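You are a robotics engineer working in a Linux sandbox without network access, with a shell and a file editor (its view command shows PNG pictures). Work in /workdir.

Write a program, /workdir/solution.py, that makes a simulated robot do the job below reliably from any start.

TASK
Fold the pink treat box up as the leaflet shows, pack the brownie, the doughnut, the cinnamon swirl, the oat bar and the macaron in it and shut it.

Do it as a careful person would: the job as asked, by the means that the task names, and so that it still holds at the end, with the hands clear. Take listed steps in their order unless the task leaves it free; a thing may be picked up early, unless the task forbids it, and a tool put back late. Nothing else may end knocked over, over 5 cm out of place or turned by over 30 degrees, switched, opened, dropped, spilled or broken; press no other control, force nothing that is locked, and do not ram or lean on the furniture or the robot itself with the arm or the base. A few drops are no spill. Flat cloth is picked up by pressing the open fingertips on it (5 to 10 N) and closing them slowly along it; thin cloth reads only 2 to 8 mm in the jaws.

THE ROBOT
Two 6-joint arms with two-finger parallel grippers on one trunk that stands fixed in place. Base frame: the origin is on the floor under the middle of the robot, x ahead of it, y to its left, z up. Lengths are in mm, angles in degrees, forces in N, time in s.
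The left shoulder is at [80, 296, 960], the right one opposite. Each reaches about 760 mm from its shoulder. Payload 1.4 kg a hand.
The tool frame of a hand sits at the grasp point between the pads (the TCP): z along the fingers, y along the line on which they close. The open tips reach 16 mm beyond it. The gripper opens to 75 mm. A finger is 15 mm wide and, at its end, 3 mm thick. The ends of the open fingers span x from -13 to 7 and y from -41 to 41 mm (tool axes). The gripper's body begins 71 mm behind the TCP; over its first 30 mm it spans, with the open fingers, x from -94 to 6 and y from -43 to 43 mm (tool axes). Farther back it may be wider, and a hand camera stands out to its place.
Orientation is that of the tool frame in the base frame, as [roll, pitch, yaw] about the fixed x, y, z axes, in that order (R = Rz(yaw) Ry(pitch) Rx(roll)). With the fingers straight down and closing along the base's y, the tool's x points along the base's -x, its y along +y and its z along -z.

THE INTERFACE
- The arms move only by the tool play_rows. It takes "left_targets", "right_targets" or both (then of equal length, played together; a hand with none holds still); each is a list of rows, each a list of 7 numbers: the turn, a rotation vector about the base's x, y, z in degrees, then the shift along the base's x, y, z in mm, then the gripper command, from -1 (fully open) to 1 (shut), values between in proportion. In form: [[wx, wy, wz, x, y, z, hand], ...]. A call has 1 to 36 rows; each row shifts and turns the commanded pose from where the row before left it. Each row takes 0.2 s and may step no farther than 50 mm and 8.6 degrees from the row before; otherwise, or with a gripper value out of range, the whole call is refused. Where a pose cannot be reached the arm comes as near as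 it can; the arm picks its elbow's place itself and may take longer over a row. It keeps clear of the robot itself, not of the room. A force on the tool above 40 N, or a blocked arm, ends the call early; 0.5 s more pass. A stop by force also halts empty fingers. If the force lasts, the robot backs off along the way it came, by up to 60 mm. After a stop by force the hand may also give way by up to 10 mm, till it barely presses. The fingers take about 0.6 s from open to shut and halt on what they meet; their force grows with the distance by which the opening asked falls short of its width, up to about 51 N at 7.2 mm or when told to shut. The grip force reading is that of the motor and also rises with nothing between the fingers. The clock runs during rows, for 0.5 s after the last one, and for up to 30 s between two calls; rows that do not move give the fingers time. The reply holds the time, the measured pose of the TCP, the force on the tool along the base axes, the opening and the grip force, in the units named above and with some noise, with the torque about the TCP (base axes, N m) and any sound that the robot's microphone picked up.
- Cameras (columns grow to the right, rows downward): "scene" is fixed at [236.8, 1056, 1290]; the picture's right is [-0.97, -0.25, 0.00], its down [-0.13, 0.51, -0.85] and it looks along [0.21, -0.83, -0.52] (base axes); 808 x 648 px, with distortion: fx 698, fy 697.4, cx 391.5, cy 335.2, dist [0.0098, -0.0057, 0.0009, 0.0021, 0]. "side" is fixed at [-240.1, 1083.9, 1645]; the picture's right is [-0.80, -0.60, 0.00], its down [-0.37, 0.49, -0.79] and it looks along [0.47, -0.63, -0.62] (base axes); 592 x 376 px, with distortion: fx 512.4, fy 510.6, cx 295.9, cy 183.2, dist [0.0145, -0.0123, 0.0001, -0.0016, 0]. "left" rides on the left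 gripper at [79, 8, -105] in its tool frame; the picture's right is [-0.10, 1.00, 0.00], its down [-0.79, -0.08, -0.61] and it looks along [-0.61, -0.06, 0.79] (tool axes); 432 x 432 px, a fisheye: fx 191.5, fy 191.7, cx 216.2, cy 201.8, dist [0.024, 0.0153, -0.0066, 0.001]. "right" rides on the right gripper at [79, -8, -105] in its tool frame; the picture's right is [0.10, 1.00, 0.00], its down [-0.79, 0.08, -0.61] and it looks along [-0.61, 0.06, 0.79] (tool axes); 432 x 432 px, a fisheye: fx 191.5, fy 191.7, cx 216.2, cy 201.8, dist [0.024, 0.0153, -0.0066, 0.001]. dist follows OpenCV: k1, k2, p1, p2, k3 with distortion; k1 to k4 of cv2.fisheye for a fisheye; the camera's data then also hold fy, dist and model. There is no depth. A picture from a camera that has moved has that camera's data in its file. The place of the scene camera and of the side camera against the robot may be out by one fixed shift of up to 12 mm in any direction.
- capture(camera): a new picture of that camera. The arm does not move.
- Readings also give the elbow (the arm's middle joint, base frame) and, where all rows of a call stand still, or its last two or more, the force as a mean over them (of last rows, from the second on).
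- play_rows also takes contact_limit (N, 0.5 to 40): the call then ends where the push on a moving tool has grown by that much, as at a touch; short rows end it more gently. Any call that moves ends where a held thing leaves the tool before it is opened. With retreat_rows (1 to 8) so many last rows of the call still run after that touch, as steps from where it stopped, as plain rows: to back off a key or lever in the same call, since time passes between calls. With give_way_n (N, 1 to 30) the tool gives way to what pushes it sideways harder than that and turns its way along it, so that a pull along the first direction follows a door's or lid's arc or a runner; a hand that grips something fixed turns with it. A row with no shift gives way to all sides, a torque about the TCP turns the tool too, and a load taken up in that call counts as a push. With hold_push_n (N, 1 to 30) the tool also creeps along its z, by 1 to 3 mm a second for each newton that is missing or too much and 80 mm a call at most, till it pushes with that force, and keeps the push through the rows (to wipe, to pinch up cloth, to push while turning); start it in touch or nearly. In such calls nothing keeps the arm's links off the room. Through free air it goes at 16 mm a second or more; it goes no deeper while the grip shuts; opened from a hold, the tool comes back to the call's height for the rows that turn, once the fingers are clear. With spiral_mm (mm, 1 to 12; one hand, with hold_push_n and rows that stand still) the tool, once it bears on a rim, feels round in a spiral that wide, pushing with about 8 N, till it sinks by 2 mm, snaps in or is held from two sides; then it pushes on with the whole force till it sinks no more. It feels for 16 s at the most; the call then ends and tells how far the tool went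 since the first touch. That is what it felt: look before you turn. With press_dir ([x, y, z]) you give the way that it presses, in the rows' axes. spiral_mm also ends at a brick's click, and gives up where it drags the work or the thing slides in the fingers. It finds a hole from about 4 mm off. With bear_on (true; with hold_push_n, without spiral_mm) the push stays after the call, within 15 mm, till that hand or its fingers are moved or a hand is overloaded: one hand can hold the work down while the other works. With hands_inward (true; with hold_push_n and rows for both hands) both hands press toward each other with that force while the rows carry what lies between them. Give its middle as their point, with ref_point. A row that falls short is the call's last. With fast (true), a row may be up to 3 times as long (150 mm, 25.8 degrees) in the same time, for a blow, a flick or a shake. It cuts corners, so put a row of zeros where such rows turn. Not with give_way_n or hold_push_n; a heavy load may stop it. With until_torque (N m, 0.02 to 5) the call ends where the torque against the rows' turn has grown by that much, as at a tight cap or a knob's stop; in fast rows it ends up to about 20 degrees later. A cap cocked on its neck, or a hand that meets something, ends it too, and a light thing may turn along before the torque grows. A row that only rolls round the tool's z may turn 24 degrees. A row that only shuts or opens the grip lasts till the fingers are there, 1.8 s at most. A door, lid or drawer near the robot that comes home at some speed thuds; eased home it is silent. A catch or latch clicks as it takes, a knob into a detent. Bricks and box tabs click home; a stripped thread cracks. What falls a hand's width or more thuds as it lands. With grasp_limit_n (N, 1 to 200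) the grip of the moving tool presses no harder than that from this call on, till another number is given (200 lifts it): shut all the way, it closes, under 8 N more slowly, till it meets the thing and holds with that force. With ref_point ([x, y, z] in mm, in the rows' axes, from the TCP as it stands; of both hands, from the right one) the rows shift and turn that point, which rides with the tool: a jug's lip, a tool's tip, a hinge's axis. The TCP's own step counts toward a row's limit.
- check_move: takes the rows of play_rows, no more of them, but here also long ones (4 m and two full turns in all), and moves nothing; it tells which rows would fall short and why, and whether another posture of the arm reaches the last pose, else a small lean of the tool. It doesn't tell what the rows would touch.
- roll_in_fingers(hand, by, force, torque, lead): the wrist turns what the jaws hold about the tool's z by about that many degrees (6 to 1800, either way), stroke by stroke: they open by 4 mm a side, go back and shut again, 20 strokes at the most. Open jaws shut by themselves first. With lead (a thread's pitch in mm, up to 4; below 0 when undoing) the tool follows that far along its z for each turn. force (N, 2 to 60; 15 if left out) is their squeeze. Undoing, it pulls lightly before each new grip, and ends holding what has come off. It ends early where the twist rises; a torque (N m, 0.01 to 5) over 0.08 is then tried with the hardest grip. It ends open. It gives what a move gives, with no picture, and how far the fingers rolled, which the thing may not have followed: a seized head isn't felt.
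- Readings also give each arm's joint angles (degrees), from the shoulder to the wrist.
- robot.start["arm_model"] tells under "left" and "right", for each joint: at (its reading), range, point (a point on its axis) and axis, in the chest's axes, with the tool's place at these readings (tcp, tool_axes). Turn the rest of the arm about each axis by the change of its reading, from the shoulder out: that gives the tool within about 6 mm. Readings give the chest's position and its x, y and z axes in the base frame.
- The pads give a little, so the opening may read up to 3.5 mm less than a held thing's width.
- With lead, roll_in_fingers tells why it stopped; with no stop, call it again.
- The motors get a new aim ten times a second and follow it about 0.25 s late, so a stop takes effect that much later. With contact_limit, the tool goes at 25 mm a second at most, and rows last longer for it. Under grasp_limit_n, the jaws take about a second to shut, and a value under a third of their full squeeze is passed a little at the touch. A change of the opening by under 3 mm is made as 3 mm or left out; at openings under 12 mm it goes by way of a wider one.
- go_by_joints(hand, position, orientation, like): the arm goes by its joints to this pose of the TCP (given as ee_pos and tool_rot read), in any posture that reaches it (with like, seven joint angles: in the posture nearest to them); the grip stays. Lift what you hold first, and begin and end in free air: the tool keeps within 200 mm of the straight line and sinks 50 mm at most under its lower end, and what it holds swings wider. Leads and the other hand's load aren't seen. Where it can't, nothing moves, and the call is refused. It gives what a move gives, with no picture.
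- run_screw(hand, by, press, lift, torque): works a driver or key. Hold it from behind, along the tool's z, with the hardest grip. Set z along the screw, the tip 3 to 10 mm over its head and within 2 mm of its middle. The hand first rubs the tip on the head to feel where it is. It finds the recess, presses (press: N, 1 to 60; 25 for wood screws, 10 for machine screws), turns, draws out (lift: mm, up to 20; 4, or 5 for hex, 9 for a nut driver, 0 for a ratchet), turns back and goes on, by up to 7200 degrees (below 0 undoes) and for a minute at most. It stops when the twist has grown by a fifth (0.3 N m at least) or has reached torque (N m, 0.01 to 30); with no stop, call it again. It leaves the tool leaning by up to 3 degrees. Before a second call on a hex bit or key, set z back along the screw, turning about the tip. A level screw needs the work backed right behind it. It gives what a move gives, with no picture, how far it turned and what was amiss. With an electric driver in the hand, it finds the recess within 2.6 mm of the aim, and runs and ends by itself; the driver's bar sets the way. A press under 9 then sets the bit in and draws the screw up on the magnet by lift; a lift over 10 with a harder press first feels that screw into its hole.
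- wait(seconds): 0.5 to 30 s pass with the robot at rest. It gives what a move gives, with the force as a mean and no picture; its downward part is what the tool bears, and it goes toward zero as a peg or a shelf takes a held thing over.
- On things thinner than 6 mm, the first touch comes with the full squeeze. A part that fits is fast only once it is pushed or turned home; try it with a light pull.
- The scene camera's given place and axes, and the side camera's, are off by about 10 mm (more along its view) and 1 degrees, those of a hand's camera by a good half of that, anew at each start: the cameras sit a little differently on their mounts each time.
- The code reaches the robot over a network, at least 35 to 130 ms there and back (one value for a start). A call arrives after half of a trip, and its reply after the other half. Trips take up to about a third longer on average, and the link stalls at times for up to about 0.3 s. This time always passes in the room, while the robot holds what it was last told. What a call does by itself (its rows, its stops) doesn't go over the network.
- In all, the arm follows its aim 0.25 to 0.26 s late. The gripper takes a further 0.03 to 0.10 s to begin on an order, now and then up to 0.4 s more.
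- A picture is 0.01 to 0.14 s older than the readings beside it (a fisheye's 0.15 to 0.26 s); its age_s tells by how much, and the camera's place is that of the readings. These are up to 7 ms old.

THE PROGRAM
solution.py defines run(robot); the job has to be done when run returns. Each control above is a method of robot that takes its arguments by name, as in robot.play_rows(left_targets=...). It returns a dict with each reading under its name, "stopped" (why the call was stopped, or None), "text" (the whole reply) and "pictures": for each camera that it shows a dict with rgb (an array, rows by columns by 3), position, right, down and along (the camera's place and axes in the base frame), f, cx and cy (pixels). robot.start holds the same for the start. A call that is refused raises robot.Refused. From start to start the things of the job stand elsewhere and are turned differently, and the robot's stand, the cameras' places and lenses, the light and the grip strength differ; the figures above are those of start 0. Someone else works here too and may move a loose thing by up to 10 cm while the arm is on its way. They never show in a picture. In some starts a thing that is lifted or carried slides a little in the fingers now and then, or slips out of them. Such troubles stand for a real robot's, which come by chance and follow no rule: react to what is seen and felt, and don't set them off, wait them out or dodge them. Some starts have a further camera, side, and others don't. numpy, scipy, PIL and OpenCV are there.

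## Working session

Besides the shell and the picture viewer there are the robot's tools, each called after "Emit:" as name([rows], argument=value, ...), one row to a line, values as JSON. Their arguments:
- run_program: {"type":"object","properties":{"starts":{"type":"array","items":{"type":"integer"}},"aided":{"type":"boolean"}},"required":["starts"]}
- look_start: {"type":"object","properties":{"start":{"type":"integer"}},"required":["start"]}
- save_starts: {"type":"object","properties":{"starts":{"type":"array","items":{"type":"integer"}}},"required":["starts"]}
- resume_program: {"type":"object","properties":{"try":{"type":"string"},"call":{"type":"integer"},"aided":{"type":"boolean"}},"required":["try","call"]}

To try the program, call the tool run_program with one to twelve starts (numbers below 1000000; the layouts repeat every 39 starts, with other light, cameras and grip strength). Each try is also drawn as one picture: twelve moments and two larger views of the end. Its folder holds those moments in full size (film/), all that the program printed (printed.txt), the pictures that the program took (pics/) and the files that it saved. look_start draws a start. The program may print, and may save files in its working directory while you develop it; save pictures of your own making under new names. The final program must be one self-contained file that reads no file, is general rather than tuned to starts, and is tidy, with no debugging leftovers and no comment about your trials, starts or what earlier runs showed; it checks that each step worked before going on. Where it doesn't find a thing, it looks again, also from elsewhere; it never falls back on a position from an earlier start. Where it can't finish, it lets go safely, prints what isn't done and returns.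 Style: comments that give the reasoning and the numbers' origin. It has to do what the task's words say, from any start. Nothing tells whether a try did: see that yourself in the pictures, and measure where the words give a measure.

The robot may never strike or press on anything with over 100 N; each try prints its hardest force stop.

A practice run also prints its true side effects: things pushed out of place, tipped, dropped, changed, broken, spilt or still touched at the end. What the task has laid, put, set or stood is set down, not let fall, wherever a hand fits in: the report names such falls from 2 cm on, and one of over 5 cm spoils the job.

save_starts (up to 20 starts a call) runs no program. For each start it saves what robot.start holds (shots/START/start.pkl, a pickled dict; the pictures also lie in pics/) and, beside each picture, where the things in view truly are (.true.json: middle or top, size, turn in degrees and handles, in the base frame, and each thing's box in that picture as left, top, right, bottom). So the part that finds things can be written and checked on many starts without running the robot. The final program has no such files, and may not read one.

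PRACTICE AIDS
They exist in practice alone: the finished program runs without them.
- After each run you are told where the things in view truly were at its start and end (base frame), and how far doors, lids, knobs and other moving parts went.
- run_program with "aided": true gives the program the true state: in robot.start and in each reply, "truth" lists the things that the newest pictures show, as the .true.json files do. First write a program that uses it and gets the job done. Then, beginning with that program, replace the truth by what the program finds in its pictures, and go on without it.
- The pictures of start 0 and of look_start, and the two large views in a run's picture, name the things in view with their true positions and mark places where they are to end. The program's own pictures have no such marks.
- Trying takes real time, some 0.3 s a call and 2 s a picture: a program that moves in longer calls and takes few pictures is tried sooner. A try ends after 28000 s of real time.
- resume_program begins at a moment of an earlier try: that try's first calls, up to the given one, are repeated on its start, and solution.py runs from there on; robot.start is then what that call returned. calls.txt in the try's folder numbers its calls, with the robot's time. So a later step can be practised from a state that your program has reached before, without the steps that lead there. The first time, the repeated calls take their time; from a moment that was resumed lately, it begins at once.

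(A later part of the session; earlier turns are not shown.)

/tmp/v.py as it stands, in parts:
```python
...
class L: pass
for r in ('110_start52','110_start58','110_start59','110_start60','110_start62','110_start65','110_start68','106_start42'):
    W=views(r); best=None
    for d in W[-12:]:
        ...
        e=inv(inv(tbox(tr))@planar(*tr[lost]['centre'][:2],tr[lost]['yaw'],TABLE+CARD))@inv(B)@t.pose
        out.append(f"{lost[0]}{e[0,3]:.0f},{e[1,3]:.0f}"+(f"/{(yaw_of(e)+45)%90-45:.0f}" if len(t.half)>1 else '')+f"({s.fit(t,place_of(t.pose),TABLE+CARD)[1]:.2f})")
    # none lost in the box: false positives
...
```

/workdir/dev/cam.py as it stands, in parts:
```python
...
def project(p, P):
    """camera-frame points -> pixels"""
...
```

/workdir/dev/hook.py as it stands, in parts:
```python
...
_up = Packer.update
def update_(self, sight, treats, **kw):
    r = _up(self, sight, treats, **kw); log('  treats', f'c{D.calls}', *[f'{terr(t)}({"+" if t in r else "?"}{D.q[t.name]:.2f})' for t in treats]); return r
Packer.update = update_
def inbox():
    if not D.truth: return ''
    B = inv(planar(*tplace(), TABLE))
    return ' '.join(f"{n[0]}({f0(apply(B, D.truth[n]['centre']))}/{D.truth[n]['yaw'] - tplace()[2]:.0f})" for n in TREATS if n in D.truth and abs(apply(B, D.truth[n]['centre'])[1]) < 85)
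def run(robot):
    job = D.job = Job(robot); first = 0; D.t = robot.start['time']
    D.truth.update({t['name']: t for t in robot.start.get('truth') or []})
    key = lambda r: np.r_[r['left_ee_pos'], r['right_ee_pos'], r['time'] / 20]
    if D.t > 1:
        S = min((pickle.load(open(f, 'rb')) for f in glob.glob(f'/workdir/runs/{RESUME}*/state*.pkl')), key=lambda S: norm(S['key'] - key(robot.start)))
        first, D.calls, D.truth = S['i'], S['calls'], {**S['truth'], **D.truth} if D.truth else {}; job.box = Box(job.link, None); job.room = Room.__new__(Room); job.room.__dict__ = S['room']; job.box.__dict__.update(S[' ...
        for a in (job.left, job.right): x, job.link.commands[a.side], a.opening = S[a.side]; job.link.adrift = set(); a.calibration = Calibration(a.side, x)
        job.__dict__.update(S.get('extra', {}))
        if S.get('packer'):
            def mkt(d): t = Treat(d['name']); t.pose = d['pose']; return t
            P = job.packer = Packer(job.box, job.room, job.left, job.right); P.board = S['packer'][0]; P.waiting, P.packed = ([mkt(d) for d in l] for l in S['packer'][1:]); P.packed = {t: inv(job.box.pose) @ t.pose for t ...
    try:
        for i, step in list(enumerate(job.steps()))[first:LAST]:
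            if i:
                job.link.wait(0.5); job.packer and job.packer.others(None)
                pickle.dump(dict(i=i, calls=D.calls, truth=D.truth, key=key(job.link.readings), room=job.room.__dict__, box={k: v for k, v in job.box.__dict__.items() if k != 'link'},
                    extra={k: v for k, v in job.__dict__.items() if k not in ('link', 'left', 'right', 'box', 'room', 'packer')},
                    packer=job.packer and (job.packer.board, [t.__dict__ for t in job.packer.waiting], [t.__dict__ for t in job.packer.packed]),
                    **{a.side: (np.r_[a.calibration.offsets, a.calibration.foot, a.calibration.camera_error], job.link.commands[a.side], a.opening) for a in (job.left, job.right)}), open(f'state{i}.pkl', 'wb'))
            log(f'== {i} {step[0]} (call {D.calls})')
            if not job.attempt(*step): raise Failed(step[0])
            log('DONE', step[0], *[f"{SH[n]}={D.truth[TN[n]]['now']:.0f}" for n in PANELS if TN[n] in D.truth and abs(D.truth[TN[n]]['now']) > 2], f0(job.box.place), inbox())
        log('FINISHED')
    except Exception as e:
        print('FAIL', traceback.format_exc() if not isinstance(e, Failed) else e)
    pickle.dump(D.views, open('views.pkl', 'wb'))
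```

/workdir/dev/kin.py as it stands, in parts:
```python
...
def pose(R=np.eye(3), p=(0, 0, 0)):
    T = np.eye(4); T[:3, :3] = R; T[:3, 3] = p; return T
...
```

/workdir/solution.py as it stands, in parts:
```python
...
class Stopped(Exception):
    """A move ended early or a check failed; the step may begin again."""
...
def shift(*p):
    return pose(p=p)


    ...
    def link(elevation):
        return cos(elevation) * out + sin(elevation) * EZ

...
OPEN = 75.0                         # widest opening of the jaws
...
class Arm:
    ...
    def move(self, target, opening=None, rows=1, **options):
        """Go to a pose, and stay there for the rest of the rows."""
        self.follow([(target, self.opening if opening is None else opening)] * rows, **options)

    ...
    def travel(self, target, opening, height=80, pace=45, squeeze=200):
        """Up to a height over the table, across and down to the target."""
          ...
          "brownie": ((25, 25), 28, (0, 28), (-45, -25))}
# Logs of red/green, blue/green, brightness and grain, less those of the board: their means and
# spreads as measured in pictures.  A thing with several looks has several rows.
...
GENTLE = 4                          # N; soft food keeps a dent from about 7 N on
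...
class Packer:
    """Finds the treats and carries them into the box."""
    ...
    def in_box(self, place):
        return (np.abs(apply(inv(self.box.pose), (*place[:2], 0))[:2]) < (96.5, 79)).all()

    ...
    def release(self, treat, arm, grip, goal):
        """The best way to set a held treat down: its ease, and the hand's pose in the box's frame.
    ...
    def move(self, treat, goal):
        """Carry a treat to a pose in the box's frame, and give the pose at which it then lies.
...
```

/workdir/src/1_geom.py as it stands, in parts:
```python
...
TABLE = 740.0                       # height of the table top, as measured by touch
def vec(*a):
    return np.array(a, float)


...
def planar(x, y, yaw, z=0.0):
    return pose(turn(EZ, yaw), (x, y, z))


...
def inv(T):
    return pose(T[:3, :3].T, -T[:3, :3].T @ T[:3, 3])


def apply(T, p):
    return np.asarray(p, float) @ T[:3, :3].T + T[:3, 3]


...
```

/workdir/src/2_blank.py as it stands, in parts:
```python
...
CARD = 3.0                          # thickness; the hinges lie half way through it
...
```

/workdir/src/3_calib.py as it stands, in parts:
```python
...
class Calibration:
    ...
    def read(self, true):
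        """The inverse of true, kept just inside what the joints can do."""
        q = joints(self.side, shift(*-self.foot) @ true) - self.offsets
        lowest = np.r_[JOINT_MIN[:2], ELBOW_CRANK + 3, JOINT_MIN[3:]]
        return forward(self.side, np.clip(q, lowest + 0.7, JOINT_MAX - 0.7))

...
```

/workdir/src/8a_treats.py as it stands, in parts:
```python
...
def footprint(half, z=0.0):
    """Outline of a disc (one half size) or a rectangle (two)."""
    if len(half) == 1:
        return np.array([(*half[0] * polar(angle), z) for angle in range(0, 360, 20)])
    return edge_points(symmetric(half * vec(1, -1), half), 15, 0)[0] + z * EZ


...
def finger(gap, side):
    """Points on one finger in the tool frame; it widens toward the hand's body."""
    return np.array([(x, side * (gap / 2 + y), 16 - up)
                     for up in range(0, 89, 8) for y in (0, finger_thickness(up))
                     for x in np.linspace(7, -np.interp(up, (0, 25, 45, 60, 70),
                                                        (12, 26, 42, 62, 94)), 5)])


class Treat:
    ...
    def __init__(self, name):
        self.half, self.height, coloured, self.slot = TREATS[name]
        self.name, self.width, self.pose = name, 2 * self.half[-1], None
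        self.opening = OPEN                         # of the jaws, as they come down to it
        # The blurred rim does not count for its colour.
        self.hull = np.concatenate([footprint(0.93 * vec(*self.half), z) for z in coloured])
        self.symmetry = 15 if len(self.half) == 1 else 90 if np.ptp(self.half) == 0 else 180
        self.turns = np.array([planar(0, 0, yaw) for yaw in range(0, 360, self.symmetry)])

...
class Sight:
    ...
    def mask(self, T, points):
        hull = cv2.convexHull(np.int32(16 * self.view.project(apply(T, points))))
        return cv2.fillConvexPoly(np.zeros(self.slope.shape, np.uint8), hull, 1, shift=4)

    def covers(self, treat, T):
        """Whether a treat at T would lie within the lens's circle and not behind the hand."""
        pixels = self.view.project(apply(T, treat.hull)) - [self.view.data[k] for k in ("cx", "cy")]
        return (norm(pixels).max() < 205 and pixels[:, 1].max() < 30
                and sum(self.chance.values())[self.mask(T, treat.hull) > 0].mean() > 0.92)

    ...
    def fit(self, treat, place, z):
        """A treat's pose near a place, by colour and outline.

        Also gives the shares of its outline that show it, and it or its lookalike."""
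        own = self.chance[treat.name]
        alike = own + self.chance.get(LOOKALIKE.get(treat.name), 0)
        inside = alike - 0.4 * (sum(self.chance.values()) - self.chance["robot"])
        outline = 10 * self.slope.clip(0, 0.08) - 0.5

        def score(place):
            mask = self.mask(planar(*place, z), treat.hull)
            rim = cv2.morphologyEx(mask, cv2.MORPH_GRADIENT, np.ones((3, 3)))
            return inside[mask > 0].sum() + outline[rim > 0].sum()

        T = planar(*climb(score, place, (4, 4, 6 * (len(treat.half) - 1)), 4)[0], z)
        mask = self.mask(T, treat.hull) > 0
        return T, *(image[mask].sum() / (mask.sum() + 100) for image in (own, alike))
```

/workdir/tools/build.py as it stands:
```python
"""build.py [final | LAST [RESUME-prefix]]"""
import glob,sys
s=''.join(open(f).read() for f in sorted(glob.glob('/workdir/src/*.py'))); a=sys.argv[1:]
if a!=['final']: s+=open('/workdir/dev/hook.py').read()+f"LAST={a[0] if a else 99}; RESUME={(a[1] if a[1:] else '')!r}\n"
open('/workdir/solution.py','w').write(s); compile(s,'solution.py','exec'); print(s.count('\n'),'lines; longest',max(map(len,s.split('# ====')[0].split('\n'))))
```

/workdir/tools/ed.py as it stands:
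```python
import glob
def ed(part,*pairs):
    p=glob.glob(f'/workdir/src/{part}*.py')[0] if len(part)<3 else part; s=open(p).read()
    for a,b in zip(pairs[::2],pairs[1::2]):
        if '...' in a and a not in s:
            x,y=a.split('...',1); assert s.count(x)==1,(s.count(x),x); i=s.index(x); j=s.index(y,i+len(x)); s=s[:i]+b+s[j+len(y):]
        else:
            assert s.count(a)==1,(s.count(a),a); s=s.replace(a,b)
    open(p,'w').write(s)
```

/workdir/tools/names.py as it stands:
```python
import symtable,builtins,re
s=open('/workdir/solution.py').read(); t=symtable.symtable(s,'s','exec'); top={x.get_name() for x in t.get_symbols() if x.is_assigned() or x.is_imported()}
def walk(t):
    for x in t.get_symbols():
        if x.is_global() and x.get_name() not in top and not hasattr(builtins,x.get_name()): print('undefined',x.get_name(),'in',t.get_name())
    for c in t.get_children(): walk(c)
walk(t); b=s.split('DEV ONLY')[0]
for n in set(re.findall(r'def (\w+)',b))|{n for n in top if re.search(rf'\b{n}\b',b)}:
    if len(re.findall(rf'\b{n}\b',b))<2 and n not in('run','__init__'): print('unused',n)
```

```bash
cd /workdir; cat > /tmp/e.py <<'EOF'
exec(open('/workdir/tools/ed.py').read())
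ed('8a', '''        self.hull = np.concatenate([footprint(0.93 * vec(*self.half), z) for z in coloured])
''', '''        self.hull, self.body = (np.concatenate([footprint(0.93 * vec(*self.half), z) for z in levels])
                                for levels in (coloured, (2, self.height - 2)))
''', '''        hidden = (sum(...np.ones((5, 5))) == 0
''', '''        self.fingers = sum(self.mask(arm.now, finger(arm.gap, side)) for side in (1, -1))
        hidden = self.fingers + sum(self.mask(treat.pose, treat.body) for treat in ignored)
        self.clear = cv2.dilate(hidden, np.ones((5, 5))) == 0
''', '''                and sum(self.chance.values())[self.mask(T, treat.hull) > 0].mean() > 0.92)''',
'''                and self.fingers[self.mask(T, treat.hull) > 0].mean() < 0.05)''',
'''        own = self.chance[treat.name]
''', '''        hull = treat.body if np.isclose(z, TABLE + CARD) else treat.hull    # on card all of it shows
        own = self.chance[treat.name]
''', "self.mask(planar(*place, z), treat.hull)", "self.mask(planar(*place, z), hull)",
"        mask = self.mask(T, treat.hull) > 0\n", "        mask = self.mask(T, hull) > 0\n")
EOF
python3 /tmp/e.py; python3 /tmp/v.py; sed -i 's/if not seen: out.append(lost\[0\]+.-.); continue/if not seen: pl=s.search(s.chance[lost],t.half,TABLE+25,range(0,90,15),P.around(B,(90,75))); T,q,_=s.fit(t,pl,TABLE+CARD); out.append(f"{lost[0]}- {q:.2f} {s.covers(t,T)}"); continue/' /tmp/v.py;  python3 /tmp/v.py | cut -c60-
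```

```text
110_start52 m0,-3(0.91) c-3,-8(0.73) d1,1(0.86) o-1,2/-2(0.95) b-7,3/3(0.77) false 0.00
110_start58 m-1,-2(0.89) c-4,-11(0.67) d4,1(0.73) o-1,1/-1(0.93) b-10,2/-2(0.63) false 0.01
110_start59 m1,-4(0.89) c1,-2(0.74) d3,0(0.76) o-1,1/-1(0.94) b3,9/3(0.73) false 0.03
110_start60 m1,-1(0.90) c-0,-10(0.73) d1,1(0.80) o-1,1/-2(0.94) b2,7/1(0.71) false 0.01
110_start62 m-1,-4(0.90) c3,-8(0.74) d4,2(0.79) o-1,1/-2(0.93) b-7,3/-3(0.75) false 0.08
110_start65 m-0,-2(0.90) c2,-8(0.74) d0,-0(0.86) o-3,0/-3(0.94) b1,7/1(0.76) false 0.08
110_start68 m-1,-2(0.88) c-1,-7(0.75) d2,-0(0.84) o-0,3/2(0.93) b2,8/-1(0.75) false 0.03
106_start42 m-3,2(0.88) c5,5(0.73) d-1,-0(0.81) o3,-1/0(0.94) b-2,-8/2(0.71) false 0.00
95) b-7,3/3(0.77) false 0.00
0.93) b-10,2/-2(0.63) false 0.01
4) b3,9/3(0.73) false 0.03
.94) b2,7/1(0.71) false 0.01
93) b-7,3/-3(0.75) false 0.08
.94) b1,7/1(0.76) false 0.08
.93) b2,8/-1(0.75) false 0.03
4) b-2,-8/2(0.71) false 0.00
```

```bash
cd /workdir; python3 - <<'EOF'
s=open('/tmp/v.py').read()
s=s.replace("for r in (","ims=[]\nfor r in (",1).replace("        out.append(f\"{lost[0]}{e","""        if lost[0] in 'cb' and len(ims)<8:
            for im in (np.uint8(255*(v.data['rgb']/255.)**0.7),np.uint8(255*np.dstack([s.chance[lost],s.chance['card']*.3,1-s.clear]))):
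                im=cv2.resize(im,None,fx=3,fy=3)
                for T,c in ((t.pose,(0,255,0)),(t.pose@inv(e),(255,255,255))): cv2.polylines(im,[cv2.convexHull(np.int32(3*v.project(apply(T,t.body))+1))],True,c,1)
                u=np.int32(3*v.project(B[:3,3])); ims.append(im[max(0,u[1]-220):,u[0]-220:][:440,:440].copy())
        out.append(f\"{lost[0]}{e""")+"\nmont('/workdir/out/a.png',ims,4,400)\n"
open('/tmp/v2.py','w').write(s)
EOF
python3 /tmp/v2.py | head -2
```

```text
110_start52 m0,-3(0.91) c-3,-8(0.73) d1,1(0.86) o-1,2/-2(0.95) b-7,3/3(0.77) false 0.00
110_start58 m-1,-2(0.89) c-4,-11(0.67) d4,1(0.73) o-1,1/-1(0.93) b-10,2/-2(0.63) false 0.01
```

View /workdir/out/a.png

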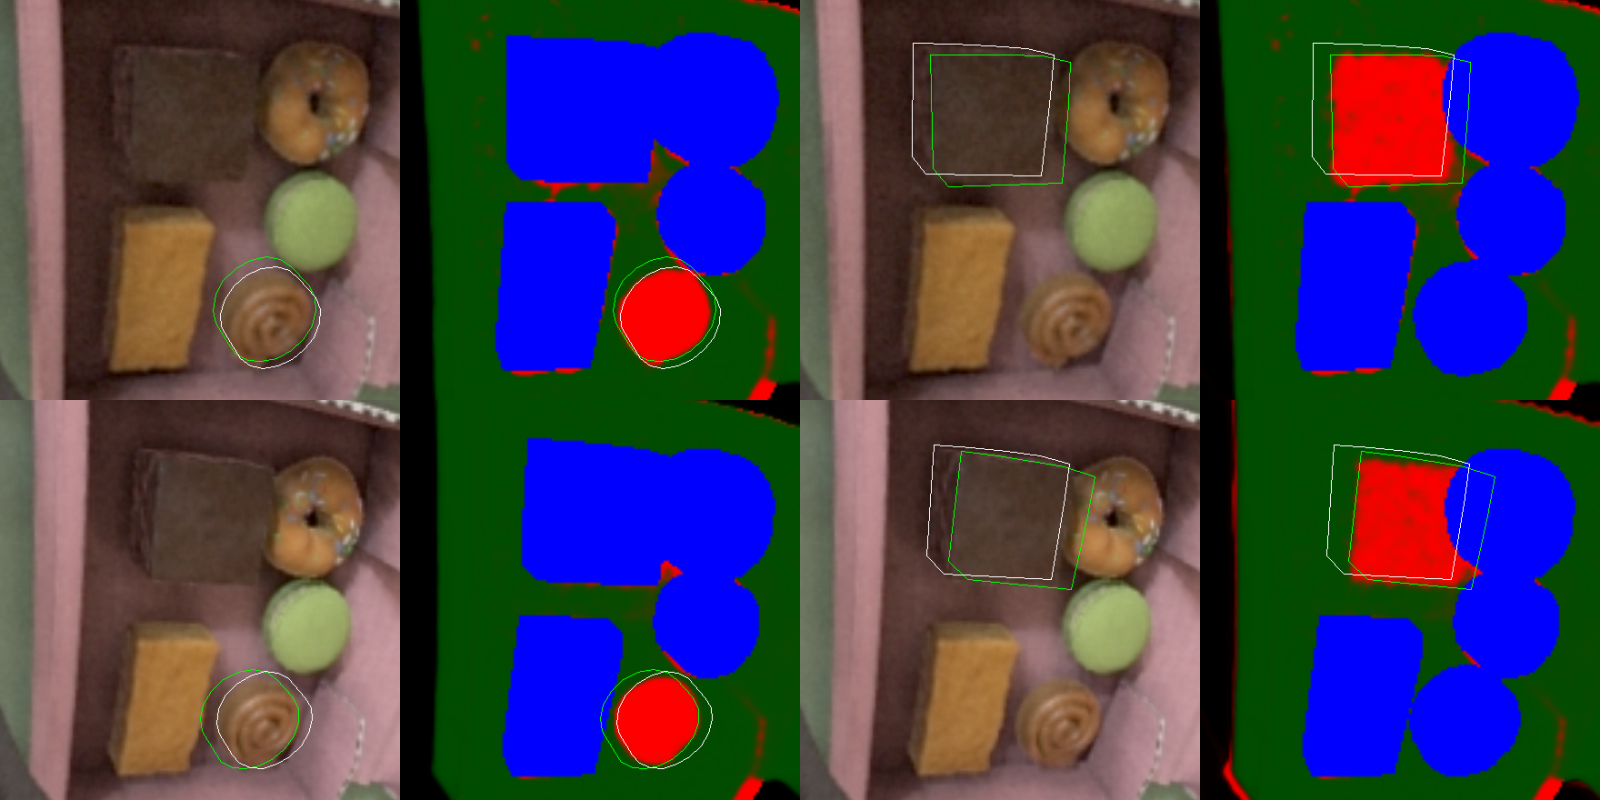

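```bash
cd /workdir; cat > /tmp/e.py <<'EOF'
exec(open('/workdir/tools/ed.py').read())
ed('8a', '''        self.hull, self.body = (np...self.height - 2)))
''', '''        self.hull, self.shaded = (np.concatenate([footprint(0.93 * vec(*self.half), z) for z in zs])
                                  for zs in (coloured, SHADED.get(name, coloured)))
''', '''# Logs of red/green''', '''SHADED = {"oat bar": (0, 22), "brownie": (28,)}     # the heights that show in the box instead
# Logs of red/green''', '''        hidden = self.fingers + sum(self.mask(treat.pose, treat.body) for treat in ignored)
''', '''        hidden = self.fingers + sum(self.mask(t.pose, np.r_[t.hull, t.shaded]) for t in ignored)
''', '''treat.body if np.isclose(z, TABLE + CARD) else treat.hull    # on card all of it shows''',
'''treat.shaded if np.isclose(z, TABLE + CARD) else treat.hull''')
EOF
python3 /tmp/e.py; python3 /tmp/v.py
python3 - <<'EOF'
s=open('/workdir/dev/hook.py').read()
if 'DROPS' not in s:
    s=s.replace("def inbox():","""DROPS = []
_put = Packer.put
def put_(self, treat, arm, grip, goal):
    if treat.name in DROPS and self.in_box(apply(self.box.pose, goal[:3, 3])):
        DROPS.remove(treat.name); arm.travel(shift(6, -8, 70) @ self.box.pose @ self.release(treat, arm, grip, goal)[1], 0, 92, pace=25, squeeze=GENTLE)
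        arm.move(arm.target, OPEN, rows=4); raise Stopped('TEST drop')
    return _put(self, treat, arm, grip, goal)
Packer.put = put_
def inbox():""")
s=s.replace("job.link.food = True\n","job.link.food = True\n",1)
open('/workdir/dev/hook.py','w').write(s)
EOF
python3 tools/build.py final; python3 tools/names.py; python3 tools/build.py 99 110_start63; sed -i 's/^DROPS = \[\]/DROPS = ["doughnut", "oat bar", "brownie"]/' solution.py; grep -n "^DROPS\|^RESUME\|RESUME *=" solution.py; grep "== 1[5-9]" runs/110_start63/log.txt
```

```text
110_start52 m0,-4(0.90) c0,-5(0.82) d-1,1(0.93) o-1,1/-2(0.94) b-1,2/2(0.86) false 0.00
110_start58 m-1,-2(0.90) c-2,-6(0.78) d-0,2(0.83) o-0,0/-2(0.91) b-1,1/2(0.74) false 0.02
110_start59 m1,-4(0.90) c-1,-4(0.83) d-1,1(0.85) o-1,1/-1(0.93) b1,1/2(0.83) false 0.04
110_start60 m-0,-1(0.89) c0,-7(0.82) d-0,-0(0.88) o-2,1/0(0.94) b2,0/2(0.84) false 0.02
110_start62 m-2,-4(0.90) c2,-7(0.83) d2,1(0.87) o1,1/-1(0.92) b-1,2/1(0.86) false 0.08
110_start65 m-1,-6(0.89) c1,-8(0.83) d1,-1(0.91) o-3,-0/-2(0.93) b1,0/1(0.87) false 0.09
110_start68 m-1,-3(0.89) c-1,-6(0.83) d-0,-0(0.91) o-1,2/-0(0.92) b1,1/1(0.86) false 0.03
106_start42 m-5,0(0.90) c4,3(0.82) d-0,1(0.88) o2,-1/0(0.94) b-1,-1/0(0.83) false 0.00
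2067 lines; longest 103
2175 lines; longest 103
2136:DROPS = ["doughnut", "oat bar", "brownie"]
2175:LAST=99; RESUME='110_start63'
1041 == 15 pack treat 1 of 5 (call 631)
1093 == 16 pack treat 2 of 5 (call 662)
1137 == 17 pack treat 3 of 5 (call 687)
1274 == 18 pack treat 4 of 5 (call 775)
1354 == 19 pack treat 5 of 5 (call 829)
```

Emit:
resume_program(try="110_start63", call=687, aided=true)

```text
start 63: the program ran to its end; ended at 1191 s after 31 calls; force stops 2, the hardest at 40 N; side effects: doughnut was dropped, not set down; doughnut was let fall 7 cm into its place; picture: runs/111_start63/film.png
truly, at the start (base frame, mm): pink treat box middle [351.0, 296.0, 741.0], turned 15.0 degrees; brownie middle [264.0, -6.0, 766.0], turned -85.0 degrees; pink treat box inside top [351.0, 297.0, 743.0], turned 15.0 degrees; doughnut middle [348.0, -5.0, 763.0], turned -89.0 degrees; cinnamon swirl middle [434.0, -4.0, 763.0], turned -49.0 degrees; oat bar middle [288.0, -109.0, 763.0], turned -2.0 degrees; macaron middle [408.0, -107.0, 764.0], turned -89.0 degrees; pink treat box front wall middle [379.0, 194.0, 741.0], turned to -0.0 degrees (shut 90.0, open 0.0); pink treat box right side middle [470.0, 328.0, 741.0], turned to 0.0 degrees (shut 90.0, open 0.0); pink treat box back wall middle [323.0, 398.0, 741.0], turned to -0.0 degrees (shut 90.0, open 0.0); pink treat box wall top middle [387.0, 165.0, 741.0], turned to -0.0 degrees (shut 90.0, open 0.0); pink treat box left side middle [232.0, 263.0, 741.0], turned to 0.0 degrees (shut 90.0, open 0.0); pink treat box right front ear middle [497.0, 227.0, 741.0], turned to -0.0 degrees (shut 90.0, open 0.0); pink treat box inner wall middle [395.0, 136.0, 741.0], turned to -0.0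 degrees (shut 90.0, open 0.0); pink treat box right back ear middle [442.0, 429.0, 741.0], turned to 0.0 degrees (shut 90.0, open 0.0); pink treat box left front ear middle [260.0, 162.0, 741.0], turned to -0.0 degrees (shut 90.0, open 0.0)
truly, at the end (base frame, mm): pink treat box middle [415.0, 136.0, 741.0], turned 0.0 degrees; brownie middle [264.0, -6.0, 766.0], turned -85.0 degrees; pink treat box inside top [415.0, 138.0, 743.0], turned 0.0 degrees; doughnut middle [357.0, 166.0, 754.0], turned -86.0 degrees; cinnamon swirl middle [462.0, 176.0, 754.0], turned -109.0 degrees; oat bar middle [288.0, -109.0, 763.0], turned -2.0 degrees; macaron middle [415.0, 185.0, 755.0], turned -14.0 degrees; pink treat box lid flap middle [413.0, 404.0, 849.0], turned to 47.0 degrees (shut 90.0, open 0.0); pink treat box left lid wing middle [324.0, 324.0, 816.0], turned to 97.0 degrees (shut 90.0, open 0.0); pink treat box wall top middle [416.0, 60.0, 795.0], turned to 88.1 degrees (shut 90.0, open 0.0); serving board middle [348.0, -60.0, 746.0], turned -89.0 degrees; pink treat box front wall middle [416.0, 57.0, 768.0], turned to 89.5 degrees (shut 90.0, open 0.0); pink treat box inner wall middle [416.0, 64.0, 769.0], turned to 91.1 degrees (shut 90.0, open 0.0); pink treat box lid middle [414.0, 330.0, 796.0], turned to -1.2 degrees (shut 90.0, open 0.0); pink treat box right lid wing middle [502.0, 325.0, 816.0], turned to 100.2 degrees (shut 90.0, open 0.0); pink treat box left side middle [318.0, 135.0, 768.0], turned to 89.3 degrees (shut 90.0, open 0.0)
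truly, parts that move: pink treat box front wall turns from 90 (shut) to 0 (open) degrees: -0 at the start, -0.1 to 92 on the way, 89.5 at the end; pink treat box right side turns from 90 (shut) to 0 (open) degrees: 0 at the start, 0 to 135.7 on the way, 89.1 at the end; pink treat box back wall turns from 90 (shut) to 0 (open) degrees: -0 at the start, -0.2 to 69 on the way, 26.2 at the end; pink treat box wall top turns from 90 (shut) to 0 (open) degrees: -0 at the start, -0.1 to 92.3 on the way, 88.1 at the end; pink treat box left side turns from 90 (shut) to 0 (open) degrees: 0 at the start, 0 to 131.6 on the way, 89.3 at the end; pink treat box right front ear turns from 90 (shut) to 0 (open) degrees: -0 at the start, -1.7 to 151.2 on the way, 89.6 at the end; pink treat box inner wall turns from 90 (shut) to 0 (open) degrees: -0 at the start, -0 to 125.6 on the way, 91.1 at the end; pink treat box right back ear turns from 90 (shut) to 0 (open) degrees: 0 at the start, -1.7 to 155 on the way, 85.4 at the end
pack treat 3 of 5: TEST drop
FAIL Traceback (most recent call last):
  File "solution.py", line 2169, in run
    if not job.attempt(*step): raise Failed(step[0])
           ~~~~~~~~~~~^^^^^^^
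  File "solution.py", line 2052, in attempt
    method(*arguments)
    ~~~~~~^^^^^^^^^^^^
  File "solution.py", line 2004, in pack
    self.packer.pack_one()
    ~~~~~~~~~~~~~~~~~~~~^^
  File "solution.py", line 1668, in pack_one
    self.survey()
    ~~~~~~~~~~~^^
  File "solution.py", line 1486, in survey
    self.update(sight, self.waiting, near)
    ~~~~~~~~~~~^^^^^^^^^^^^^^^^^^^^^^^^^^^
TypeError: update_() takes 3 positional arguments but 4 were given
```

```bash
cd /workdir; sed -i 's/def update_(self, sight, treats, \*\*kw):/def update_(self, sight, treats, *a):/; s/r = _up(self, sight, treats, \*\*kw)/r = _up(self, sight, treats, *a)/' dev/hook.py; python3 tools/build.py 99 110_start63; sed -i 's/^DROPS = \[\]/DROPS = ["doughnut", "oat bar", "brownie"]/' solution.py
```

```text
2175 lines; longest 103
```

Emit:
resume_program(try="110_start63", call=687, aided=true)

```text
start 63: the program ran to its end; ended at 1581 s after 251 calls; force stops 0; side effects: brownie was dropped, not set down; oat bar was dropped, not set down; brownie was let fall 6 cm into its place; doughnut was let fall 4 cm into its place; oat bar was let fall 6 cm into its place; picture: runs/112_start63/film.png
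truly, at the start (base frame, mm): pink treat box middle [351.0, 296.0, 741.0], turned 15.0 degrees; brownie middle [264.0, -6.0, 766.0], turned -85.0 degrees; pink treat box inside top [351.0, 297.0, 743.0], turned 15.0 degrees; doughnut middle [348.0, -5.0, 763.0], turned -89.0 degrees; cinnamon swirl middle [434.0, -4.0, 763.0], turned -49.0 degrees; oat bar middle [288.0, -109.0, 763.0], turned -2.0 degrees; macaron middle [408.0, -107.0, 764.0], turned -89.0 degrees; pink treat box front wall middle [379.0, 194.0, 741.0], turned to -0.0 degrees (shut 90.0, open 0.0); pink treat box right side middle [470.0, 328.0, 741.0], turned to 0.0 degrees (shut 90.0, open 0.0); pink treat box back wall middle [323.0, 398.0, 741.0], turned to -0.0 degrees (shut 90.0, open 0.0); pink treat box wall top middle [387.0, 165.0, 741.0], turned to -0.0 degrees (shut 90.0, open 0.0); pink treat box left side middle [232.0, 263.0, 741.0], turned to 0.0 degrees (shut 90.0, open 0.0); pink treat box right front ear middle [497.0, 227.0, 741.0], turned to -0.0 degrees (shut 90.0, open 0.0); pink treat box inner wall middle [395.0, 136.0, 741.0], turned to -0.0 degrees (shut 90.0, open 0.0); pink treat box right back ear middle [442.0, 429.0, 741.0], turned to 0.0 degrees (shut 90.0, open 0.0); pink treat box left front ear middle [260.0, 162.0, 741.0], turned to -0.0 degrees (shut 90.0, open 0.0)
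truly, at the end (base frame, mm): pink treat box middle [412.0, 117.0, 741.0], turned 0.0 degrees; brownie middle [368.0, 100.0, 757.0], turned 0.0 degrees; pink treat box inside top [412.0, 119.0, 743.0], turned 0.0 degrees; doughnut middle [354.0, 157.0, 754.0], turned -103.0 degrees; cinnamon swirl middle [459.0, 158.0, 754.0], turned -109.0 degrees; oat bar middle [446.0, 97.0, 754.0], turned -1.0 degrees; macaron middle [412.0, 168.0, 755.0], turned -15.0 degrees; pink treat box left back ear middle [344.0, 193.0, 768.0], turned to 89.5 degrees (shut 90.0, open 0.0); pink treat box back wall middle [411.0, 197.0, 768.0], turned to 87.7 degrees (shut 90.0, open 0.0); pink treat box right back ear middle [479.0, 193.0, 768.0], turned to 89.5 degrees (shut 90.0, open 0.0); pink treat box lid middle [412.0, 124.0, 794.0], turned to 93.0 degrees (shut 90.0, open 0.0); pink treat box left lid wing middle [322.0, 121.0, 773.0], turned to 96.9 degrees (shut 90.0, open 0.0); pink treat box left side middle [315.0, 117.0, 768.0], turned to 89.5 degrees (shut 90.0, open 0.0); serving board middle [348.0, -60.0, 746.0], turned -89.0 degrees; pink treat box right lid wing middle [500.0, 121.0, 773.0], turned to 100.1 degrees (shut 90.0, open 0.0); pink treat box right side middle [508.0, 117.0, 768.0], turned to 89.5 degrees (shut 90.0, open 0.0)
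truly, parts that move: pink treat box front wall turns from 90 (shut) to 0 (open) degrees: -0 at the start, -0 to 89.5 on the way, 89.5 at the end; pink treat box right side turns from 90 (shut) to 0 (open) degrees: 0 at the start, 0 to 89.5 on the way, 89.5 at the end; pink treat box back wall turns from 90 (shut) to 0 (open) degrees: -0 at the start, -0 to 90.5 on the way, 87.7 at the end; pink treat box wall top turns from 90 (shut) to 0 (open) degrees: -0 at the start, -0 to 88.1 on the way, 88 at the end; pink treat box left side turns from 90 (shut) to 0 (open) degrees: 0 at the start, 0 to 89.5 on the way, 89.5 at the end; pink treat box right front ear turns from 90 (shut) to 0 (open) degrees: -0 at the start, -0 to 89.6 on the way, 89.6 at the end; pink treat box inner wall turns from 90 (shut) to 0 (open) degrees: -0 at the start, -0 to 91.2 on the way, 91.2 at the end; pink treat box right back ear turns from 90 (shut) to 0 (open) degrees: 0 at the start, 0 to 90.1 on the way, 89.5 at the end
pack treat 3 of 5: TEST drop
pack treat 3 of 5: the doughnut is not between the fingers
pack treat 4 of 5: TEST drop
pack treat 5 of 5: TEST drop
```

```bash
cd /workdir; cut -c1-170 runs/112_start63/log.txt | grep -v "^[0-9]*   t " | sed -n '1,200p' | grep -v "pick+8\|pick+4" | awk '$1<1480' | sed 's/| 415,136,0//'
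```

```text
1138 == 17 pack treat 3 of 5 (call 688)
1149   m r aim+7 p-61,-140,87 e-1,1,-1 F0,1,-0 g75.1/0 
1150   treats c693 d-10,-2,0(+0.61) o-8,-1,0/0(+0.43) b-9,-4,0/-0(+0.84)
1152   m r aim+7 p-57,-138,51 e-1,2,2 F-0,0,2 g75.1/0 
1153   treats c696 d-10,-2,0(+0.64)
1155   m r pick+2 p-57,-140,18 e-1,1,1 F-1,1,1 g75.1/0 
1159   m r pick+3 p-56,-141,18 e0,1,1 F1,0,1 g44.9/3 
1160   m r pick+7 p-57,-141,30 e-1,-0,-2 F-1,-0,-1 g44.9/3 
1163   m r pick+7 p-56,-142,97 e-0,-0,-1 F0,-1,-1 g44.9/3 
1171   m r put_+3 p-51,27,82 e-1,-1,-3 F-0,1,1 g74.8/0 
1171 PRINT pack treat 3 of 5: TEST drop
1172   m l withdraw+9 p-70,237,210 e0,1,-0 F2,-0,0 g75.1/0 
1173   m r withdraw+7 p-51,27,84 e1,-0,-2 F1,1,-1 g74.8/0 
1175   m r withdraw+8 p-68,17,148 e-0,1,-2 F2,3,-1 g74.8/0 
1177   m r withdraw+9 p-68,-53,149 e1,-1,1 F-3,-3,-1 g74.8/0 
1190   treats c718 d-(?0.21) o-4,-3,0/0(+0.56) b-6,-5,0/-4(+0.86)
1195   look r look_down+10 #0 d8 n272 a0.95 z0.3 err -10.5,1.1,1.2
1197   treats c723 d-10,-2,0(+0.90) o-4,-3,0/0(?0.00) b-6,-5,0/-4(?0.11)
1208   m l aim+7 p-59,29,77 e-2,1,-1 F2,-1,-1 g75.1/0 
1209   treats c728 d-6,-2,0(+0.73) o-4,-3,0/0(?0.07) b-6,-5,0/-4(?0.27)
1211   m l aim+7 p-54,27,41 e-1,-1,1 F-0,-0,1 g75.1/0 
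1212   treats c731 d4,2,0(+0.58)
1214   m l pick+2 p-44,33,9 e-1,0,1 F-1,0,1 g64.1/0  LBE=86
1220   m l pick+3 p-43,33,8 e-0,0,0 F2,-0,-0 g0.0/35 | 412,136,0
1221 PRINT pack treat 3 of 5: the doughnut is not between the fingers
1222   m r withdraw+9 p-114,-464,187 e-0,-0,-1 F1,-0,-1 g74.8/0 | 412,136,0
1223   m l withdraw+7 p-44,33,11 e0,0,-1 F1,-1,-1 g0.0/34 | 412,136,0
1225   m l withdraw+8 p-56,29,79 e-1,-1,-2 F-1,0,-1 g0.0/34 | 412,136,0
1227   m l withdraw+9 p-54,100,130 e1,1,-0 F-3,-0,-0 g0.0/34 | 412,136,0
1238   treats c747 d-(?0.25) o-4,-3,0/0(+0.54) b-4,-5,0/-4(+0.86)
1244   look r look_down+10 #1 d8 n205 a0.95 z1.0 err -9.8,-1.5,0.7
1245   treats c752 d-8,-3,0(+0.90) o-4,-3,0/0(?0.00) b-4,-5,0/-4(?0.10)
1257   m l aim+7 p-71,27,79 e-1,1,1 F1,-1,-0 g75.1/0 | 412,136,0
1258   treats c757 d0,-3,0(+0.51) o-4,-3,0/0(?0.31) b-4,-5,0/-4(?0.62)
1260   m l aim+7 p-62,25,41 e-1,-1,2 F-0,-0,1 g75.1/0 | 412,136,0
1261   treats c760 d0,-3,0(?0.41)
1270   treats c764 d-(?0.24) o-4,-4,0/0(+0.55) b-6,-4,0/-1(+0.86)
1275   look r look_down+10 #2 d1 n197 a0.95 z1.3 err -10.5,-1.6,0.7
1277   treats c769 d-8,-3,0(+0.90) o-4,-4,0/0(?0.00) b-6,-4,0/-1(?0.11)
1288   m l aim+7 p-71,28,77 e1,0,-1 F-2,1,0 g75.1/0 | 412,136,0
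1290   treats c774 d-12,-2,0(+0.70) o-10,-2,0/5(+0.42) b-12,0,0/0(+0.49)
1291   m l aim+7 p-74,30,42 e1,1,1 F1,0,0 g75.1/0 | 412,136,0
1292   treats c777 d-12,-0,0(+0.62)
1294   m l pick+2 p-75,30,9 e1,-0,1 F0,-0,0 g64.1/0 | 412,136,0
1298   m l pick+3 p-75,30,9 e-0,-0,0 F-0,0,-0 g43.5/4 | 412,136,0
1299   m l pick+7 p-75,30,22 e1,-1,-1 F2,-1,-2 g43.5/4 | 411,136,0
1302   m l pick+7 p-75,30,86 e1,-0,-2 F1,-1,-1 g43.5/4 | 411,136,0
1306   look l put+11 #3 d6 n111 a0.99 z1.0 err -15.4,0.8,0.8
1307   m l put+13 p-52,36,94 e1,-1,1 F-1,1,0 g43.5/5 | 411,136,0
1309   m l put+15 p-58,40,9 e1,1,2 F-1,2,1 g43.5/4 | 411,136,0
1312   m l put+16 p-59,40,86 e-1,1,-2 F1,-1,-1 g52.5/0 | 411,136,0
1313 DONE pack treat 3 of 5 RS=89 LS=89 RBE=85 LBE=86 RFE=90 LFE=90 FW=90 WT=88 IW=91 BW=26 RW=100 LW=97 FL=47 396,137,1 m(1,49,15/-15) c(48,39,14/-109) d(-57,40,14/-104)
1314 == 18 pack treat 4 of 5 (call 793)
1319   m l aim+7 p-124,-246,87 e1,1,1 F-1,1,1 g74.5/0 | 411,136,0
1320   treats c797 o-11,-4,0/2(+0.74) b-14,-4,0/-3(+0.77)
1321   m l aim+7 p-124,-247,50 e1,1,3 F-0,-0,2 g74.5/0 | 411,136,0
1323   treats c800 o-14,-4,0/1(+0.79)
1325   m l pick+2 p-128,-246,17 e0,2,2 F-0,2,1 g63.5/0 | 411,136,0
1328   m l pick+3 p-128,-247,17 e-0,1,2 F-1,-0,2 g38.3/8 | 411,136,0
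1330   m l pick+7 p-129,-247,28 e-1,1,-2 F-0,0,-1 g38.3/8 | 411,136,0
1333   m l pick+7 p-128,-246,91 e0,2,-4 F-1,-0,-1 g38.3/7 | 411,136,0
1340   m l put_+3 p37,-29,77 e0,1,0 F-2,2,-1 g75.1/0 | 411,136,0
1340 PRINT pack treat 4 of 5: TEST drop
1341   m r withdraw+9 p-102,-467,189 e-1,-1,-1 F1,-1,0 g74.8/0 | 411,136,0
1342   m l withdraw+7 p38,-29,80 e0,0,-1 F-1,-0,-0 g75.1/0 | 411,136,0
1344   m l withdraw+8 p39,-30,147 e1,-1,-2 F1,0,0 g75.1/0 | 411,136,0
1345   m l withdraw+9 p39,40,148 e-1,0,1 F3,-1,1 g75.1/0 | 411,136,0
1358   treats c822 o-10,10,0/-3(+0.69) b-6,-4,0/0(+0.85)
1369   m l aim+7 p38,-18,78 e-1,1,-1 F2,-0,0 g75.1/0 | 411,136,0
1370   treats c827 o-12,-4,0/3(+0.96) b-6,-4,0/0(?0.00)
1372   m l aim+7 p36,-32,43 e-2,1,1 F-1,1,1 g75.1/0 | 411,136,0
1373   treats c830 o-14,-2,0/0(+0.96)
1375   m l pick+2 p37,-31,10 e-0,0,1 F-1,1,1 g51.9/0 | 411,136,0
1378   m l pick+3 p37,-31,10 e1,-1,0 F-2,1,1 g38.3/7 | 411,136,0
1380   m l pick+7 p36,-30,22 e-1,1,-2 F0,0,-2 g38.3/7 | 411,136,0
1383   m l pick+7 p36,-30,87 e-0,0,-2 F0,-0,-2 g38.3/7 | 411,136,0
1388   look l put+11 #4 d4 n113 a0.99 z1.7 err -11.8,-1.5,0.6
1389   m l put+13 p33,-17,93 e-2,1,-2 F2,-1,0 g38.3/7 | 411,136,0
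1391   m l put+15 p35,-23,9 e-0,-1,1 F-0,1,5 g38.3/7 | 411,136,0
1394   m l put+16 p35,-23,88 e0,-1,-1 F-0,0,-1 g47.3/0 | 411,136,0
1395 DONE pack treat 4 of 5 RS=89 LS=89 RBE=85 LBE=86 RFE=90 LFE=90 FW=90 WT=88 IW=91 BW=26 RW=100 LW=97 FL=47 399,134,1 m(1,49,15/-15) c(48,39,14/-109) d(-57,40,14/-104)
1396 == 19 pack treat 5 of 5 (call 846)
1408   m r aim+7 p-142,-145,87 e1,-1,-0 F-0,0,-2 g74.8/0 | 411,136,0
1409   treats c851 b-6,-8,0/0(+0.77)
1411   m r aim+7 p-142,-148,51 e1,-0,2 F-0,1,-0 g74.8/0 | 411,136,0
1412   treats c854 b-6,-10,0/-1(+0.72)
1414   m r pick+2 p-142,-149,19 e1,-1,2 F-1,1,0 g74.8/0 | 411,136,0
1418   m r pick+3 p-143,-149,18 e0,0,1 F1,0,2 g42.3/5 | 411,136,0
1419   m r pick+7 p-144,-150,32 e-1,-1,-1 F0,0,-1 g42.3/5 | 411,136,0
1422   m r pick+7 p-143,-150,95 e0,-1,-2 F2,0,-1 g42.3/5 | 411,136,0
1428   m r put_+3 p-38,-30,77 e1,0,-1 F-1,-2,-0 g75.1/0 | 411,136,0
1428 PRINT pack treat 5 of 5: TEST drop
1429   m l withdraw+9 p-79,236,210 e-1,-0,0 F3,1,2 g75.1/0 | 411,136,0
1430   m r withdraw+7 p-37,-30,80 e1,1,-2 F-1,-1,-0 g75.1/0 | 411,136,0
1432   m r withdraw+8 p-37,-41,147 e0,1,-1 F-2,-2,-1 g75.1/0 | 411,136,0
1434   m r withdraw+9 p-39,-110,146 e-1,1,-2 F2,4,0 g75.1/0 | 411,136,0
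1448   treats c876 b-8,-4,0/3(+0.65)
1453   m r aim+7 p-40,-33,76 e-2,-1,-2 F2,4,0 g75.1/0 | 411,136,0
1454   treats c880 b-10,-0,0/2(+0.77)
1456   m r aim+7 p-41,-29,42 e0,0,2 F0,-0,0 g75.1/0 | 411,136,0
1457   treats c883 b-12,-0,0/1(+0.73)
1459   m r pick+2 p-42,-27,9 e1,2,1 F-3,-3,1 g62.1/0 | 411,135,0
1462   m r pick+3 p-42,-29,8 e0,0,-0 F-1,-2,0 g44.7/3 | 411,135,0
1464   m r pick+7 p-42,-30,21 e1,-1,-2 F2,3,-2 g44.7/2 | 411,135,0
1467   m r pick+7 p-43,-31,85 e-0,-2,-3 F-0,0,-1 g44.7/2 | 411,135,0
1473   look r put+11 #5 d4 n170 a0.98 z0.2 err -8.8,0.2,0.9
1474   m r put+13 p-49,-22,91 e-1,-2,-2 F3,3,-1 g44.7/2 | 411,135,0
1477   m r put+15 p-44,-22,11 e1,0,4 F1,-0,2 g44.7/3 | 411,135,0
```

```bash
cd /workdir; grep -n "held thing" runs/1[01]*/log.txt | cut -c1-130; head -3 runs/110_start63/calls.txt | cut -c1-300; awk '$1>=702 && $1<=711' runs/110_start63/calls.txt | cut -c1-300; awk '$1>1160 && $1<1176' runs/110_start63/log.txt | cut -c1-150
```

```text
runs/101_start44/log.txt:551:1138 PRINT pack treat 5 of 5: right arm: stopped in row 5 (right hand): the held thing left the tool;
runs/101_start47/log.txt:502:1057 PRINT pack treat 3 of 5: right arm: stopped in row 5 (right hand): the held thing left the tool;
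runs/106_start46/log.txt:506:1089 PRINT pack treat 2 of 5: left arm: stopped in row 1 (left hand): the held thing left the tool; t
runs/106_start49/log.txt:533:1114 PRINT pack treat 2 of 5: right arm: stopped in row 9 (right hand): the held thing left the tool;
runs/106_start49/log.txt:561:1159 PRINT pack treat 2 of 5: right arm: stopped in row 16 (right hand): the held thing left the tool
runs/110_start58/log.txt:506:1036 PRINT pack treat 2 of 5: right arm: stopped in row 5 (right hand): the held thing left the tool;
runs/110_start58/log.txt:527:1074 PRINT pack treat 2 of 5: right arm: stopped in row 2 (right hand): the held thing left the tool;
runs/110_start63/log.txt:547:1174 PRINT pack treat 3 of 5: right arm: stopped in row 7 (right hand): the held thing left the tool;
runs/110_start65/log.txt:557:1138 PRINT pack treat 4 of 5: right arm: stopped in row 5 (right hand): the held thing left the tool;
1 0.1 s capture
2 0.3 s capture
3 0.4 s capture
702 1162.7 s play_rows
703 1166.7 s play_rows
704 1167.9 s wait
705 1168.0 s capture
706 1171.9 s play_rows
707 1172.7 s go_by_joints
708 1173.5 s play_rows
709 1174.4 s play_rows
710 1175.7 s play_rows
711 1176.6 s go_by_joints
1162   m r pick+7 p-57,-142,96 e-1,-1,-1 F-0,-1,-1 g44.9/3 | 415,136,0
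1163   m r pick+8 p-57,-142,96 e-1,-1,-1 F0,1,-1 g44.9/3 | 415,136,0
1167   t r put+10 p-55,36,98 e-0,-1,-2 F2,2,1 g44.9/2 | 415,136,0
1168   look r put+11 #104 d13 n153 a0.96 z0.6 err -9.1,0.5,1.3
1172   t r put+10 p-57,36,97 e-2,-1,-3 F-1,-3,-0 g16.5/0 | 415,136,0
1174   m r put_back+6 p-57,36,97 e-0,0,-0 F-1,-0,-1 g0.0/22 | 415,136,0
1174   m r put_back+7 p-57,36,97 e-0,0,0 F0,-0,0 g0.0/22 | 415,136,0
1174 PRINT pack treat 3 of 5: right arm: stopped in row 7 (right hand): the held thing left the tool; the commanded pose is now the measured one
```

```bash
cd /workdir; for r in 110_start58 110_start65 106_start46 106_start49 101_start47 101_start44; do echo "## $r"; grep -B5 -A1 "PRINT pack" runs/$r/log.txt | cut -c1-130 | sed 's/|.*//' | grep -v "put_back+7\|withdraw" | head -24; done
```

```text
## 110_start58
1031   m r pick+8 p196,-113,31 e-0,0,-3 F1,1,-1 g45.9/6 
1033   m r pick+7 p197,-112,99 e1,1,-0 F1,1,0 g33.2/0 
1034   m r put_back+6 p197,-112,98 e-0,0,0 F3,2,-1 g11.8/0 
1036 PRINT pack treat 2 of 5: right arm: stopped in row 5 (right hand): the held thing left the tool; the commanded pose is now th
--
1070   m r pick+4 p201,-111,24 e2,2,5 F-4,-3,4 g41.9/8 
1071   m r pick+7 p199,-113,32 e0,-0,-2 F-2,-1,-1 g31.6/0 
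1073   m r put_back+6 p198,-113,32 e-0,0,0 F1,1,2 g7.8/0 
1074 PRINT pack treat 2 of 5: right arm: stopped in row 2 (right hand): the held thing left the tool; the commanded pose is now th
## 110_start65
1133   m r pick+7 p-14,-351,30 e-1,0,-2 F-1,0,-2 g37.2/7 
1134   m r pick+8 p-14,-351,30 e-1,0,-2 F-0,1,-2 g37.2/7 
1136   m r pick+7 p-14,-351,98 e-1,0,1 F1,-0,0 g22.1/0 
1138   m r put_back+6 p-14,-351,98 e0,0,0 F0,-0,1 g0.0/30 
1138 PRINT pack treat 4 of 5: right arm: stopped in row 5 (right hand): the held thing left the tool; the commanded pose is now th
## 106_start46
1087   m l put_back+6 p-1,-304,32 e0,0,0 F-0,0,0 g0.0/33 
1088   m l put_back+6 p-1,-304,32 e0,0,0 F-0,-0,0 g0.0/34 
1089 PRINT pack treat 2 of 5: left arm: stopped in row 1 (left hand): the held thing left the tool; the commanded pose is now the 
## 106_start49
1103   m r put+15 p55,39,15 e1,1,3 F0,-0,1 g47.4/4 
1105   m r put_back+6 p55,39,15 e0,0,0 F0,0,0 g47.4/5 
1112   t r put_back+8 p179,-286,27 e-1,1,-1 F3,1,0 g47.4/5 
1114   m r put_back+9 p180,-288,19 e-0,0,1 F-1,1,0 g75.0/0 
1114 PRINT pack treat 2 of 5: right arm: stopped in row 9 (right hand): the held thing left the tool; the commanded pose is now th
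--
1157   m r put_back+6 p152,-141,98 e0,0,0 F-2,0,-1 g0.0/11 
1158   m r put_back+6 p152,-141,98 e0,0,0 F-1,-1,-1 g0.0/11 
1159 PRINT pack treat 2 of 5: right arm: stopped in row 16 (right hand): the held thing left the tool; the commanded pose is now t
## 101_start47
1046   m r put+6 p72,-266,32 e-2,-1,-2 F1,1,-2 g37.7/8 
1047   m r put+7 p72,-266,32 e-2,-1,-2 F0,0,-2 g37.7/7 
1049   m r put+6 p74,-266,97 e-0,-1,-2 F-1,0,-1 g29.2/0 
1055   t r put_back+6 p74,-265,32 e-0,-0,3 F-3,-1,11 g0.0/4 
1057 PRINT pack treat 3 of 5: right arm: stopped in row 5 (right hand): the held thing left the tool; the commanded pose is now th
## 101_start44
1130   m r put+6 p-119,-219,32 e-0,-2,0 F0,1,-3 g41.5/4 
1131   m r put+7 p-119,-219,32 e-0,-2,0 F0,0,-1 g41.5/4 
1133   m r put+6 p-119,-216,97 e-0,1,-1 F0,-0,-2 g37.7/0 
1136   t r put_back+6 p-119,-217,31 e0,-0,4 F-1,-1,8 g0.0/18 
1138 PRINT pack treat 5 of 5: right arm: stopped in row 5 (right hand): the held thing left the tool; the commanded pose is now th
--
1154   t r go+4 p19,-241,186 e-0,0,2 F1,0,0 g75.0/0 
1155   treats c731 b15,-7,7/1(+0.84)
1159   t r park+4 p-84,-509,192 e0,-2,2 F2,-2,1 g75.0/0 
1166   t l go+4 p-114,-224,86 e1,1,-1 F3,-3,0 g75.0/0 
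1167   treats c735 b15,-7,7/1(?0.23)
1167 PRINT pack treat 5 of 5: the brownie is not where it was
```

```bash
cd /workdir; cat tools/pics.py; python3 tools/pics.py 112_start63:1197,1209,1212,1258,1261,1292
```

```text
# tools/pics.py RUN t0 t1 [cams] -> out/a.png : pictures taken between robot times
import sys,re,glob,cv2,numpy as np,json
ims=[]
for spec in sys.argv[1:]:
    run,ts=spec.split(':'); d=glob.glob(f'/workdir/runs/{run}')[0]
    caps=[l for l in open(d+'/calls.txt') if 'capture' in l]
    fs=sorted(glob.glob(d+'/pics/*.png'),key=lambda f:int(f.split('/')[-1].split('_')[0])); fs=fs[len(fs)-len(caps):]
    T=[float(re.findall(r'([\d.]+) s',l)[0]) for l in caps]
    for t in ts.split(','):
        i=int(np.argmin(np.abs(np.array(T)-float(t)))); im=cv2.resize(cv2.imread(fs[i]),(432,432)); cv2.putText(im,f'{T[i]:.0f} '+fs[i].split('/')[-1],(3,425),0,.5,(0,255,255)); ims.append(im); print(fs[i])
c=min(3,len(ims)); ims+=[ims[0]*0]*(-len(ims)%c)
cv2.imwrite('/workdir/out/a.png',np.vstack([np.hstack(ims[i:i+c]) for i in range(0,len(ims),c)]))Traceback (most recent call last):
  File "/workdir/tools/pics.py", line 10, in <module>
    i=int(np.argmin(np.abs(np.array(T)-float(t)))); im=cv2.resize(cv2.imread(fs[i]),(432,432)); cv2.putText(im,f'{T[i]:.0f} '+fs[i].split('/')[-1],(3,425),0,.5,(0,255,255)); ims.append(im); print(fs[i])
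                                                                             ~~^^^
IndexError: list index out of range
```

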